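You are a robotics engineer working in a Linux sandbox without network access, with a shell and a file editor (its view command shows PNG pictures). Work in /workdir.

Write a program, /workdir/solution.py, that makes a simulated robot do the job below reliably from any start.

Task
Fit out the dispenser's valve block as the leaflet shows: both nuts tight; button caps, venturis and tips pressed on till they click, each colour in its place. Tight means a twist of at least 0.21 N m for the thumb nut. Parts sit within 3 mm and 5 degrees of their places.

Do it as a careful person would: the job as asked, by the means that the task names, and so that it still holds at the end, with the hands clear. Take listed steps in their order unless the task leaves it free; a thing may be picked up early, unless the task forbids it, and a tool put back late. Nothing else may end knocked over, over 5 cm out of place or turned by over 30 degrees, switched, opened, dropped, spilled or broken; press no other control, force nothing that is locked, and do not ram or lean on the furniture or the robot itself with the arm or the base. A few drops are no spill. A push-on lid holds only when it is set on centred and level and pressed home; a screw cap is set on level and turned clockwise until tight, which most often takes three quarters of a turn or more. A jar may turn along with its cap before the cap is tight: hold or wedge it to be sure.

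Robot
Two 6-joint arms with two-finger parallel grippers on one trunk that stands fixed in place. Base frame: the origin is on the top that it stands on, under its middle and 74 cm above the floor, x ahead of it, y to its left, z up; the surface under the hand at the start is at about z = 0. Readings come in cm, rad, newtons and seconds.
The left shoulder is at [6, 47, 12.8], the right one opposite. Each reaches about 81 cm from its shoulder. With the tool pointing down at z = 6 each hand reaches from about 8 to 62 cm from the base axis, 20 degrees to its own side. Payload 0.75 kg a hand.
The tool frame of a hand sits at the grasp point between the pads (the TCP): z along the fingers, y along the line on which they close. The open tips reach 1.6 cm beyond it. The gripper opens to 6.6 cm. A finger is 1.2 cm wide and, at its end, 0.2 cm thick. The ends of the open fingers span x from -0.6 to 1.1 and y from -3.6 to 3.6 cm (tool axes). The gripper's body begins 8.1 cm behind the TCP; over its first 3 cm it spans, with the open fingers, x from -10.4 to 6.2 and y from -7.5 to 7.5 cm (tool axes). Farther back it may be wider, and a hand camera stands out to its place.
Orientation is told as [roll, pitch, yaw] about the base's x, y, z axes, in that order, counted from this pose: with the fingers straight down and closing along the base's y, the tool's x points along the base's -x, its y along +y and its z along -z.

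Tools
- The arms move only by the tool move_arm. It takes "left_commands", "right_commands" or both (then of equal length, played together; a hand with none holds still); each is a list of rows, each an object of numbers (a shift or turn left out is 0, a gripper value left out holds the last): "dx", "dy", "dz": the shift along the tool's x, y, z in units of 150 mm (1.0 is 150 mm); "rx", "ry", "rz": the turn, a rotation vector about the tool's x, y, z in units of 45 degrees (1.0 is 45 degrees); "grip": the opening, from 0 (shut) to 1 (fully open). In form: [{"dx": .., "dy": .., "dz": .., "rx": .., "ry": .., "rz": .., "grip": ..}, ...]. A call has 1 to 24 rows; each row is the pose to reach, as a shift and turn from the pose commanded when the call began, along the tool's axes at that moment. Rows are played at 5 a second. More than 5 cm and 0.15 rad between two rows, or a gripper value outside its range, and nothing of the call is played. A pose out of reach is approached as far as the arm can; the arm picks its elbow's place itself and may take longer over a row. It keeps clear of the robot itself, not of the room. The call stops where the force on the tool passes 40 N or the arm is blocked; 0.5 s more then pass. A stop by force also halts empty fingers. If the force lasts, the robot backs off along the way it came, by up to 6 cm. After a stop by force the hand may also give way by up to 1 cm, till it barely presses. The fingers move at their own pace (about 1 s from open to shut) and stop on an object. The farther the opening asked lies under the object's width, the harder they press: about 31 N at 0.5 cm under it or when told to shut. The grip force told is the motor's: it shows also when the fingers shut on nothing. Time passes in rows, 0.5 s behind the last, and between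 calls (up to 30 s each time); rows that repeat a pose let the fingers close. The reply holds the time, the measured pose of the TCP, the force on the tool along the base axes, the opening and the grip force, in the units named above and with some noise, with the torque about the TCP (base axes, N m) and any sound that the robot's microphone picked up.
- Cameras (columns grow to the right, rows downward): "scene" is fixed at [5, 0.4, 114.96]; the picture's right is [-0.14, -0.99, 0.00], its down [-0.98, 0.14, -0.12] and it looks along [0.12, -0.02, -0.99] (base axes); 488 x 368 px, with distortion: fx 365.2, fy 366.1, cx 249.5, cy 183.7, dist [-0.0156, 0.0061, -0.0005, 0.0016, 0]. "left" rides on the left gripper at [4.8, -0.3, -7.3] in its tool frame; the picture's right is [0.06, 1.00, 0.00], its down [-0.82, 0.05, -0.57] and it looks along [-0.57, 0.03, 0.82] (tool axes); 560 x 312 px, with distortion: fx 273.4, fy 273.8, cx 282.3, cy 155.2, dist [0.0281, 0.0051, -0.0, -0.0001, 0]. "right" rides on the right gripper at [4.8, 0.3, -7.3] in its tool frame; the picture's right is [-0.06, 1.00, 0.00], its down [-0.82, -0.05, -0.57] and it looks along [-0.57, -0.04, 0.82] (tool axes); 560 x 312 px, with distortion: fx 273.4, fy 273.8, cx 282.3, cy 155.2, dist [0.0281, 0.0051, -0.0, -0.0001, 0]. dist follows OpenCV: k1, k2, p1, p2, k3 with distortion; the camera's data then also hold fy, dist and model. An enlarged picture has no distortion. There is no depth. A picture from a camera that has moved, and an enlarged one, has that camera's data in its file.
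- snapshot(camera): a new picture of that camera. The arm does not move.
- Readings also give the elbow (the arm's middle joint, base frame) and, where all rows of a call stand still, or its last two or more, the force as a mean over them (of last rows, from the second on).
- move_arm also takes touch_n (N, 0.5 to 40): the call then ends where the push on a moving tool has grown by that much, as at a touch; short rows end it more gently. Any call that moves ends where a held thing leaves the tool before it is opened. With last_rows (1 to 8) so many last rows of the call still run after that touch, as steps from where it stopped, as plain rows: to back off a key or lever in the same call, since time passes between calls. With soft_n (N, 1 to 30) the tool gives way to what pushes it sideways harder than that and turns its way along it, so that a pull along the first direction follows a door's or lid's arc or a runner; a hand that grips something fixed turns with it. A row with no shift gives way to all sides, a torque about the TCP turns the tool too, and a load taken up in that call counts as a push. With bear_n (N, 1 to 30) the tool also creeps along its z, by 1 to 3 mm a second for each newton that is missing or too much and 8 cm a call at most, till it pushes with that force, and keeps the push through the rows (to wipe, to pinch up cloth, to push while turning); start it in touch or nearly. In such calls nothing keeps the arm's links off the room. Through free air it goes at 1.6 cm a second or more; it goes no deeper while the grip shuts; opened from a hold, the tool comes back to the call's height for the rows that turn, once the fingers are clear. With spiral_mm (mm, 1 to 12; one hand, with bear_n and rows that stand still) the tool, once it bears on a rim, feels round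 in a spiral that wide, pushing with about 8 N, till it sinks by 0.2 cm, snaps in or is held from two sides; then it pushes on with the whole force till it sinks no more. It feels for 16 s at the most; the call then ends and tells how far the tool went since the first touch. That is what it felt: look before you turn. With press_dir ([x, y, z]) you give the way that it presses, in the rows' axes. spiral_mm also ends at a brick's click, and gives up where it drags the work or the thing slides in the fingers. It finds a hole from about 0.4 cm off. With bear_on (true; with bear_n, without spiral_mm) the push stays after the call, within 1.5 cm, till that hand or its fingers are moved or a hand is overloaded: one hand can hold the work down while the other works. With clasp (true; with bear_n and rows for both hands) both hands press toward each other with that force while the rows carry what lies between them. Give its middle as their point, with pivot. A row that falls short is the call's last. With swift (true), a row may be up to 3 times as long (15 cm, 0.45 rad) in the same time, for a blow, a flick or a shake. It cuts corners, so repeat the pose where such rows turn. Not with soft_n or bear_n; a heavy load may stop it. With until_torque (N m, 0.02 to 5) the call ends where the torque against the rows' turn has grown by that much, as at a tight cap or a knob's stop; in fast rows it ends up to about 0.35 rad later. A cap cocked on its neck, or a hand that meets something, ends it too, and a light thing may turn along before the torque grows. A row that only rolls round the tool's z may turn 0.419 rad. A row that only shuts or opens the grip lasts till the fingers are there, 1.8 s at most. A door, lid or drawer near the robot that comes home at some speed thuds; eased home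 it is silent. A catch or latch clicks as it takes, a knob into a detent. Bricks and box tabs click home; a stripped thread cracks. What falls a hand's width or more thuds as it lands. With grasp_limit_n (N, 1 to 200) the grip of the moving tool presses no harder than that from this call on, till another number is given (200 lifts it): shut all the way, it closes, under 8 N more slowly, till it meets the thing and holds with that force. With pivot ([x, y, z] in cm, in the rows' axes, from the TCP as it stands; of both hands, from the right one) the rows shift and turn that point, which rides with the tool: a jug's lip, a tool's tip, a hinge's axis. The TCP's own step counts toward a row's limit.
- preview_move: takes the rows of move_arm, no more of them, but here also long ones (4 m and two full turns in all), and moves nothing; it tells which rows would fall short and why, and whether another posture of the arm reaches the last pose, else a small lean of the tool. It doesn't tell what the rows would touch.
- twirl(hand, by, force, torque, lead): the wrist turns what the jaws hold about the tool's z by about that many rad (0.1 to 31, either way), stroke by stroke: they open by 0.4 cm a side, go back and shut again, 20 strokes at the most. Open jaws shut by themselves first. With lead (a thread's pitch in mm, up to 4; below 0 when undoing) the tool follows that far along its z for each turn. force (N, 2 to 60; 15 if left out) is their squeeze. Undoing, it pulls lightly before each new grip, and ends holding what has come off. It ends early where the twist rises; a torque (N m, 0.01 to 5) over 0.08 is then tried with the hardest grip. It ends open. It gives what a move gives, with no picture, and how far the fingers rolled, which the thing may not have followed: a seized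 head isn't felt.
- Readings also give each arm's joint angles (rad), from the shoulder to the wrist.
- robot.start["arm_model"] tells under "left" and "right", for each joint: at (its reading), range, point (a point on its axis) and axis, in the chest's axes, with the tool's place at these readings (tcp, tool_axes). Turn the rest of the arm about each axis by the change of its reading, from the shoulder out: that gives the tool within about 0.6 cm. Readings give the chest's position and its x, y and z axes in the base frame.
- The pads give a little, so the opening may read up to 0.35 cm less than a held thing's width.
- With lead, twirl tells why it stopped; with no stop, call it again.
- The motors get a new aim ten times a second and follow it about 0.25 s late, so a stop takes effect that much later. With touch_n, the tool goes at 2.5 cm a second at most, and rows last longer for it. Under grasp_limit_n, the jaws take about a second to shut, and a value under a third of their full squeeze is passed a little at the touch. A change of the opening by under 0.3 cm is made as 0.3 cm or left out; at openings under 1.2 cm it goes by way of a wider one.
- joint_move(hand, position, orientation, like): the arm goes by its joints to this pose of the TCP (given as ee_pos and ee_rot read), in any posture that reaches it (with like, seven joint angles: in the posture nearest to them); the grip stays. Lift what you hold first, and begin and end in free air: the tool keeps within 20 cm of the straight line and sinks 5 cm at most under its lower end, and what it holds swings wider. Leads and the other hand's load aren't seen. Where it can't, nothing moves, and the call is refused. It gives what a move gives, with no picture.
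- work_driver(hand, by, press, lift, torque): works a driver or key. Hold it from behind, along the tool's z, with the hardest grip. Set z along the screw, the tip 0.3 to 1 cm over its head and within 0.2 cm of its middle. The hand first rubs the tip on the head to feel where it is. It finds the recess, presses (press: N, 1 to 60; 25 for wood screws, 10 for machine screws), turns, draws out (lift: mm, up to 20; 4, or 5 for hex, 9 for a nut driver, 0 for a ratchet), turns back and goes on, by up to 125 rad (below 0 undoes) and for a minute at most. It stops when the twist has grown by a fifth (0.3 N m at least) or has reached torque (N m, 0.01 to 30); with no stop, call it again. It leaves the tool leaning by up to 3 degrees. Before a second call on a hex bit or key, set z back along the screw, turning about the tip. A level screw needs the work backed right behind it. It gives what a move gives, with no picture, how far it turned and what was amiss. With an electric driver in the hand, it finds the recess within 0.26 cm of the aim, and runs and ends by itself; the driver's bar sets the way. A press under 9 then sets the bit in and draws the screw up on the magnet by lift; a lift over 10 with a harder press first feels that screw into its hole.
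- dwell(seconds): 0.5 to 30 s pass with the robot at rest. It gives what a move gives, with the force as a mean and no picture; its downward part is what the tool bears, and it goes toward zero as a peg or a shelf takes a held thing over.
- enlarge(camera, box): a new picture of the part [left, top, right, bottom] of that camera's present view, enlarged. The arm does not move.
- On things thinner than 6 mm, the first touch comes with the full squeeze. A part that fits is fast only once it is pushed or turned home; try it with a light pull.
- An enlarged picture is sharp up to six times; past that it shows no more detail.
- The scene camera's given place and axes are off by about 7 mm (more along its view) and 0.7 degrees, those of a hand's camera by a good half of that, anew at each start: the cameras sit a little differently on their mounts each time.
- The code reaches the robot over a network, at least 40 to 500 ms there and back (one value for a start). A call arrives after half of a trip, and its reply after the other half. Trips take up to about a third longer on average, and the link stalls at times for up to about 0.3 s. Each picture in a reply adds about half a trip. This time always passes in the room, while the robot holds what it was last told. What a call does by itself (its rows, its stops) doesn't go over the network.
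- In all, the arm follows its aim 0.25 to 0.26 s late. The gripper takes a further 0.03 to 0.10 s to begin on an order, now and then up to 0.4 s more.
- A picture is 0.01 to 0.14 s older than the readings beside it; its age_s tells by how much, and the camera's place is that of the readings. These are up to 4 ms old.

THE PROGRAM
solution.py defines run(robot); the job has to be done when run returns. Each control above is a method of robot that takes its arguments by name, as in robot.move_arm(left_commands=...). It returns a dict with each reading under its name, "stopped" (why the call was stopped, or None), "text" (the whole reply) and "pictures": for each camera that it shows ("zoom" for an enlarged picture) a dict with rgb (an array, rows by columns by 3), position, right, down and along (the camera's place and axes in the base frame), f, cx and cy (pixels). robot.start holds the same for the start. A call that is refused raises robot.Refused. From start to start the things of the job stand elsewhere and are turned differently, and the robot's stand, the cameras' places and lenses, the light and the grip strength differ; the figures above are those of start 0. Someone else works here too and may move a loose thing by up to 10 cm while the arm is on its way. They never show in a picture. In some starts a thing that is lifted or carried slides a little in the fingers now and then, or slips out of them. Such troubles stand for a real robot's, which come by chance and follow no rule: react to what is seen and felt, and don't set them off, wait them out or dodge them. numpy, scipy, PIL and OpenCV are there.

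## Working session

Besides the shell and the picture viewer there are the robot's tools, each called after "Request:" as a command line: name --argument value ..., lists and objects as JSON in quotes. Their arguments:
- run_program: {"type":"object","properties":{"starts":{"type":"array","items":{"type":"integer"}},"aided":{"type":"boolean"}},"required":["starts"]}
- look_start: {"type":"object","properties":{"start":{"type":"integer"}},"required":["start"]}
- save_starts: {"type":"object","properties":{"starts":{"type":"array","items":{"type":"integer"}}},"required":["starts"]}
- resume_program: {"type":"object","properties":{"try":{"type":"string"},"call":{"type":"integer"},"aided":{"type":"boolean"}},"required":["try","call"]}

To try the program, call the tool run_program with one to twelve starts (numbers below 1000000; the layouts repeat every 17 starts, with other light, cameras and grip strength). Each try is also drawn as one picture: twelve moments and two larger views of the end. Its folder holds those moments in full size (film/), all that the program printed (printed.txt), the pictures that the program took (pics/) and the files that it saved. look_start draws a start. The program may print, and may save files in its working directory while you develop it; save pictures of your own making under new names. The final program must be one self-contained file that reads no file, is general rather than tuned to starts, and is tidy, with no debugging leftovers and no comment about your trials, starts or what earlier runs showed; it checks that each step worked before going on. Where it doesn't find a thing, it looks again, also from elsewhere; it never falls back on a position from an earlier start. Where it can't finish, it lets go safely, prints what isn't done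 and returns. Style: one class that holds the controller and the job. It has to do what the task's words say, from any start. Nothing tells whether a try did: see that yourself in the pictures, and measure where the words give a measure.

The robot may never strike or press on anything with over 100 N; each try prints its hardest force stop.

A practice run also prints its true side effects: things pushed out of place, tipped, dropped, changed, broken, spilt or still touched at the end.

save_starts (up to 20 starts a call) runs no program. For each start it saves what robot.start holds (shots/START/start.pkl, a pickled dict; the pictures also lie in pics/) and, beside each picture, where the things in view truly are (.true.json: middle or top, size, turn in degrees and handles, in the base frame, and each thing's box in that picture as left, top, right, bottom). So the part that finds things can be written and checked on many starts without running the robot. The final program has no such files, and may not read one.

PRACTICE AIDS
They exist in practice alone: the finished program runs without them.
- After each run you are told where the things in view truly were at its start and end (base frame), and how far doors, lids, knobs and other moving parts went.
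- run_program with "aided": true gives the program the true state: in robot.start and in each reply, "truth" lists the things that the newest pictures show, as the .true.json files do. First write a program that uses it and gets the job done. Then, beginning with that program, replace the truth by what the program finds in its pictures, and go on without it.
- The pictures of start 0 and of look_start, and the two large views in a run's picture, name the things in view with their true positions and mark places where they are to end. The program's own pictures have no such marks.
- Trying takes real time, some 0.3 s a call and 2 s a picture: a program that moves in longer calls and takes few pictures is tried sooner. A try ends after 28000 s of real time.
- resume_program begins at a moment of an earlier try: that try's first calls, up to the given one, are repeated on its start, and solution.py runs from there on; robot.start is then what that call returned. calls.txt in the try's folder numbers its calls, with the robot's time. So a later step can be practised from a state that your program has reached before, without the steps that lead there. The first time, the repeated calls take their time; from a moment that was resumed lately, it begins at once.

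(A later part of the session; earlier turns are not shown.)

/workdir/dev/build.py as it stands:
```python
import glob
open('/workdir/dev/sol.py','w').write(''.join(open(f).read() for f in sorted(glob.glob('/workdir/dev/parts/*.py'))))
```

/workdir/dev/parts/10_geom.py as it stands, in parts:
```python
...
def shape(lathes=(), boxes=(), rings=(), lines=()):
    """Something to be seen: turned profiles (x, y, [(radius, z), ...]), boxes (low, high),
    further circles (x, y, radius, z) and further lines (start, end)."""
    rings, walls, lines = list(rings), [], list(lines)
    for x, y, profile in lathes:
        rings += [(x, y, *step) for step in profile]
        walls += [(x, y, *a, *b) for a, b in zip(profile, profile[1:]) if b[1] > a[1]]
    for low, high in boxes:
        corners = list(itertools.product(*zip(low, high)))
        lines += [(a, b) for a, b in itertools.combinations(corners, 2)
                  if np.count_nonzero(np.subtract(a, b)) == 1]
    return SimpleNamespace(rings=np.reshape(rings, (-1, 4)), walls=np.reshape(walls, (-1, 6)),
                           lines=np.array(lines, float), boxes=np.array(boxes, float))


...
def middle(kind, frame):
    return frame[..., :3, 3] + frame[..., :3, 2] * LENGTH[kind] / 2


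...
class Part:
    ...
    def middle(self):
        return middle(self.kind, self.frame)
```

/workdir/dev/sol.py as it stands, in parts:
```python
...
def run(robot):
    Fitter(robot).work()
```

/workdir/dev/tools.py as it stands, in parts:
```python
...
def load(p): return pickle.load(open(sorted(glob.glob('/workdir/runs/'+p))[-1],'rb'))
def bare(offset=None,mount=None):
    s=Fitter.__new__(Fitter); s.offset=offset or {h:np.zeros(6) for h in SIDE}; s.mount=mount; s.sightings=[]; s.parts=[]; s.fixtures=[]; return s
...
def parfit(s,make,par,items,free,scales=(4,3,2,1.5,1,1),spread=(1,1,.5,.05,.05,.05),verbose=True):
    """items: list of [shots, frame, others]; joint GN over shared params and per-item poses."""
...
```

View /workdir/tmp/a.png

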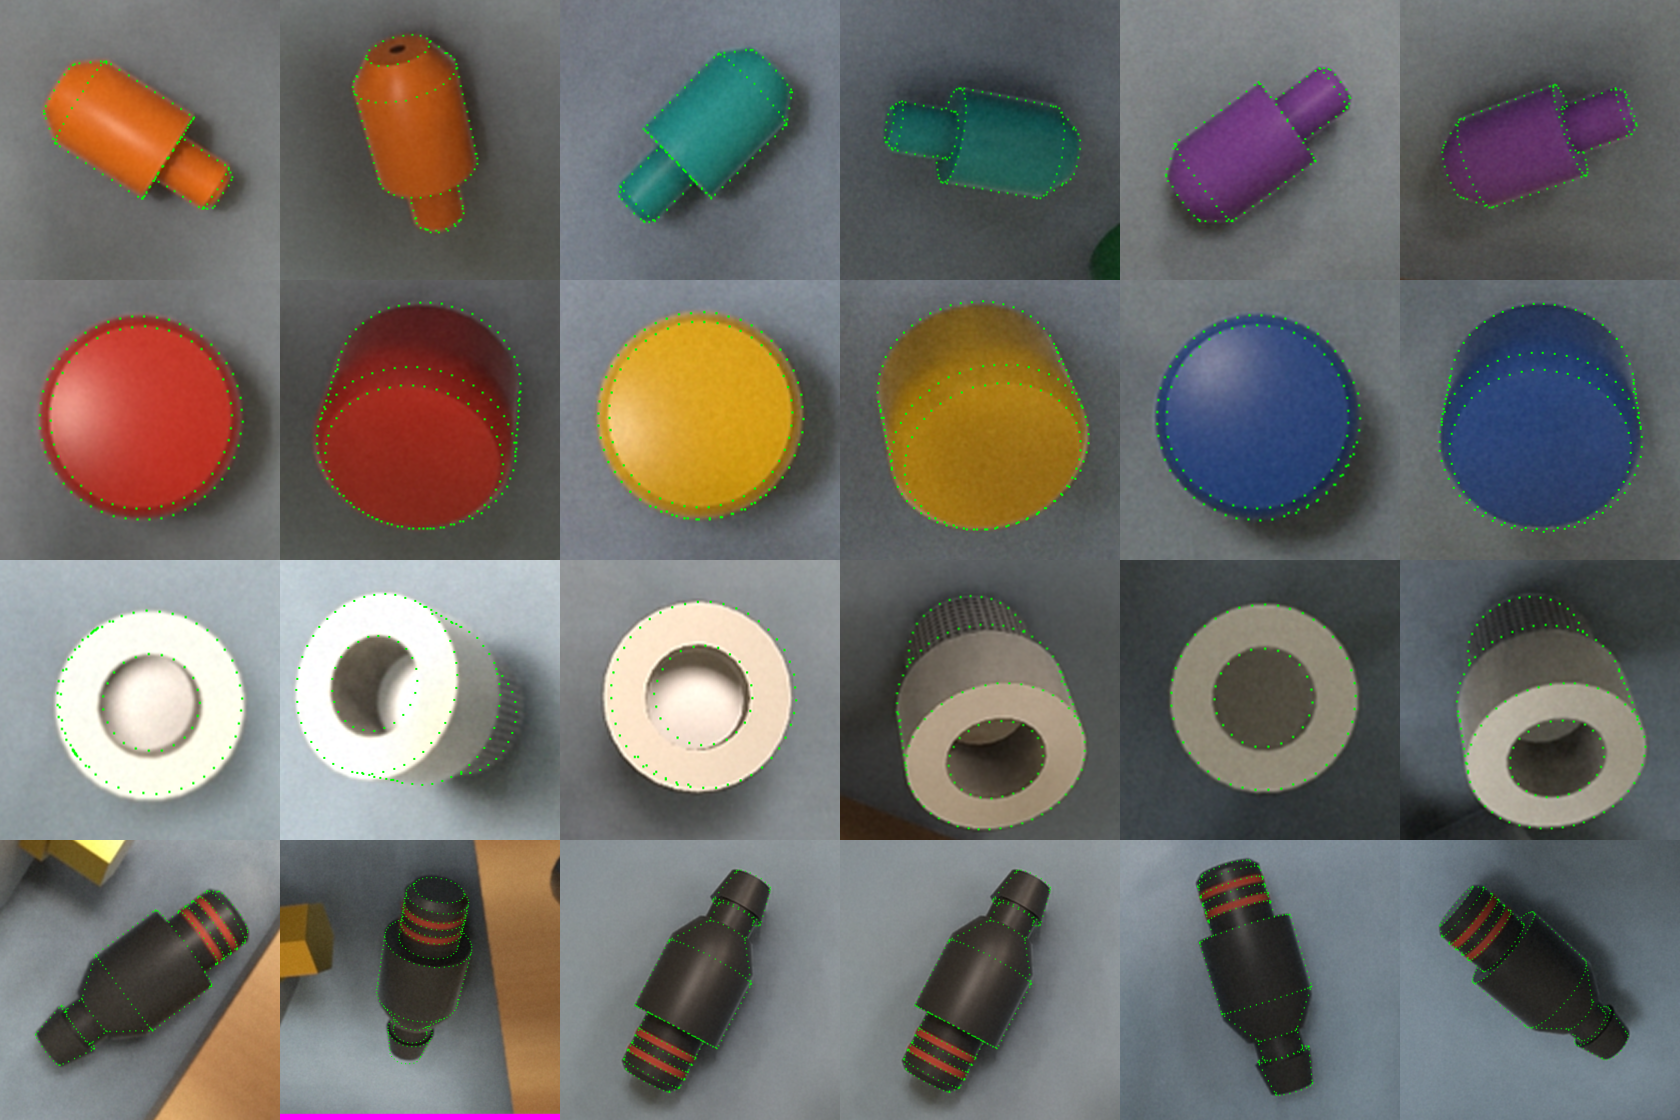

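```bash
cd /workdir && python - <<'E'
p='dev/parts/10_geom.py'; s=open(p).read()
s=s.replace('''        rings += [(x, y, *step) for step in profile]
''','''        run = np.diff([(0, profile[0][1]), *profile, (0, profile[-1][1])], axis=0)
        bends = np.abs(np.diff(np.arctan2(run[:, 1], run[:, 0])))
        rings += [(x, y, *step) for step, bend in zip(profile, bends) if bend > 0.83]
''')
open(p,'w').write(s)
E
python dev/build.py; cat > tmp/q.py <<'E'
import sys; sys.path.insert(0,'/workdir/tmp')
from d1 import *
items=pickle.load(open('tmp/items.pkl','rb')); s=bare()
M={'tip':(lambda p:shape([(0,0,[(p['r0'],0),(p['r1'],p['z1']),(p['r1'],p['z2']),(p['r2'],p['z2']),(p['r2'],p['z3']),(p['r3'],p['L'])])]),dict(r0=.28,r1=.38,z1=.12,z2=1.0,r2=.75,z3=2.6,r3=.45,L=3.0),'r0 r1 z1 z2 z3 r3 L'),
'cap':(lambda p:shape([(0,0,[(p['r'],0),(p['r'],p['z1']),(p['r2'],p['L'])])],rings=[(0,0,p['b'],0)]),dict(r=1.3,z1=1.6,r2=1.15,L=1.8,b=.45),'z1 r2 L b'),
'strainer':(lambda p:shape([(0,0,[(p['r0'],0),(p['r0'],p['z1']),(p['r'],p['z1']),(p['r'],p['L'])])],rings=[(0,0,p['b'],p['L'])]),dict(r0=.85,z1=1.3,r=1.13,L=2.7,b=.6),'r0 z1 L b'),
'venturi':(lambda p:shape([(0,0,[(p['r0'],0),(p['r1'],p['z1']),(p['r1'],p['z2']),(p['r'],p['z2']),(p['r'],p['z3']),(p['r4'],p['z4']),(p['r4'],p['z5']),(p['r5'],p['z5']),(p['r6'],p['L'])])],rings=[(0,0,p['ro'],p[k]) for k in 'abcd']),dict(r0=.62,r1=.78,z1=.2,z2=1.5,r=1.15,z3=3.3,r4=.5,z4=4.2,z5=4.7,r5=.66,r6=.48,L=5.6,ro=.8,a=.45,b=.65,c=.85,d=1.05),'r0 r1 z1 z2 z3 r4 z4 z5 r5 r6 L ro a b c d')}
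for kind,(mk,par,free) in M.items():
    its=[it for it in items[kind] if len(it[0])==2][:24]
    par=parfit(s,mk,par,its,free.split(),scales=(4,3,2,1.5,1.5),spread=(1,1,1,.1,.1,.1))
    print(kind,'centre z',np.round(np.percentile([middle(kind,it[1])[2] for it in its],[10,30,50,70,90]),2))
    its=[it for it in items[kind] if len(it[0])==2][:24]
    par=parfit(s,mk,par,its,list(par),scales=(1.5,1.5,1.5),spread=(1,1,1,.1,.1,.1))
E
time python tmp/q.py
```

```text
{'r0': 0.281, 'r1': 0.399, 'z1': 0.137, 'z2': 0.995, 'r2': 0.75, 'z3': 2.588, 'r3': 0.44, 'L': 2.998} score [0.79 0.93 0.97]
tip centre z [0.65 0.71 0.78 0.82 0.89]
{'r0': 0.28, 'r1': 0.399, 'z1': 0.137, 'z2': 0.995, 'r2': 0.747, 'z3': 2.592, 'r3': 0.44, 'L': 2.998} score [0.79 0.93 0.97]
{'r': 1.3, 'z1': 1.484, 'r2': 1.153, 'L': 1.73, 'b': 0.412} score [0.49 0.86 0.96]
cap centre z [0.78 0.86 0.89 1.09 2.44]
{'r': 1.295, 'z1': 1.501, 'r2': 1.153, 'L': 1.73, 'b': 0.411} score [0.49 0.84 0.97]
{'r0': 0.887, 'z1': 1.361, 'r': 1.13, 'L': 2.62, 'b': 0.629} score [0.65 0.83 0.96]
strainer centre z [1.32 1.4  1.47 1.56 1.59]
{'r0': 0.901, 'z1': 1.323, 'r': 1.152, 'L': 2.521, 'b': 0.635} score [0.67 0.95 0.98]
{'r0': 0.648, 'r1': 0.788, 'z1': 0.178, 'z2': 1.498, 'r': 1.15, 'z3': 3.48, 'r4': 0.582, 'z4': 4.367, 'z5': 4.801, 'r5': 0.708, 'r6': 0.529, 'L': 5.6, 'ro': 0.803, 'a': 0.438, 'b': 0.619, 'c': 0.888, 'd': 1.069} score [0.62 0.89 0.95]
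venturi centre z [1.08 1.11 1.15 1.2  1.35]
{'r0': 0.643, 'r1': 0.787, 'z1': 0.176, 'z2': 1.497, 'r': 1.127, 'z3': 3.518, 'r4': 0.583, 'z4': 4.376, 'z5': 4.804, 'r5': 0.708, 'r6': 0.531, 'L': 5.598, 'ro': 0.799, 'a': 0.438, 'b': 0.619, 'c': 0.887, 'd': 1.068} score [0.66 0.91 0.96]
real	0m16.941s
user	0m16.151s
sys	0m0.859s
```

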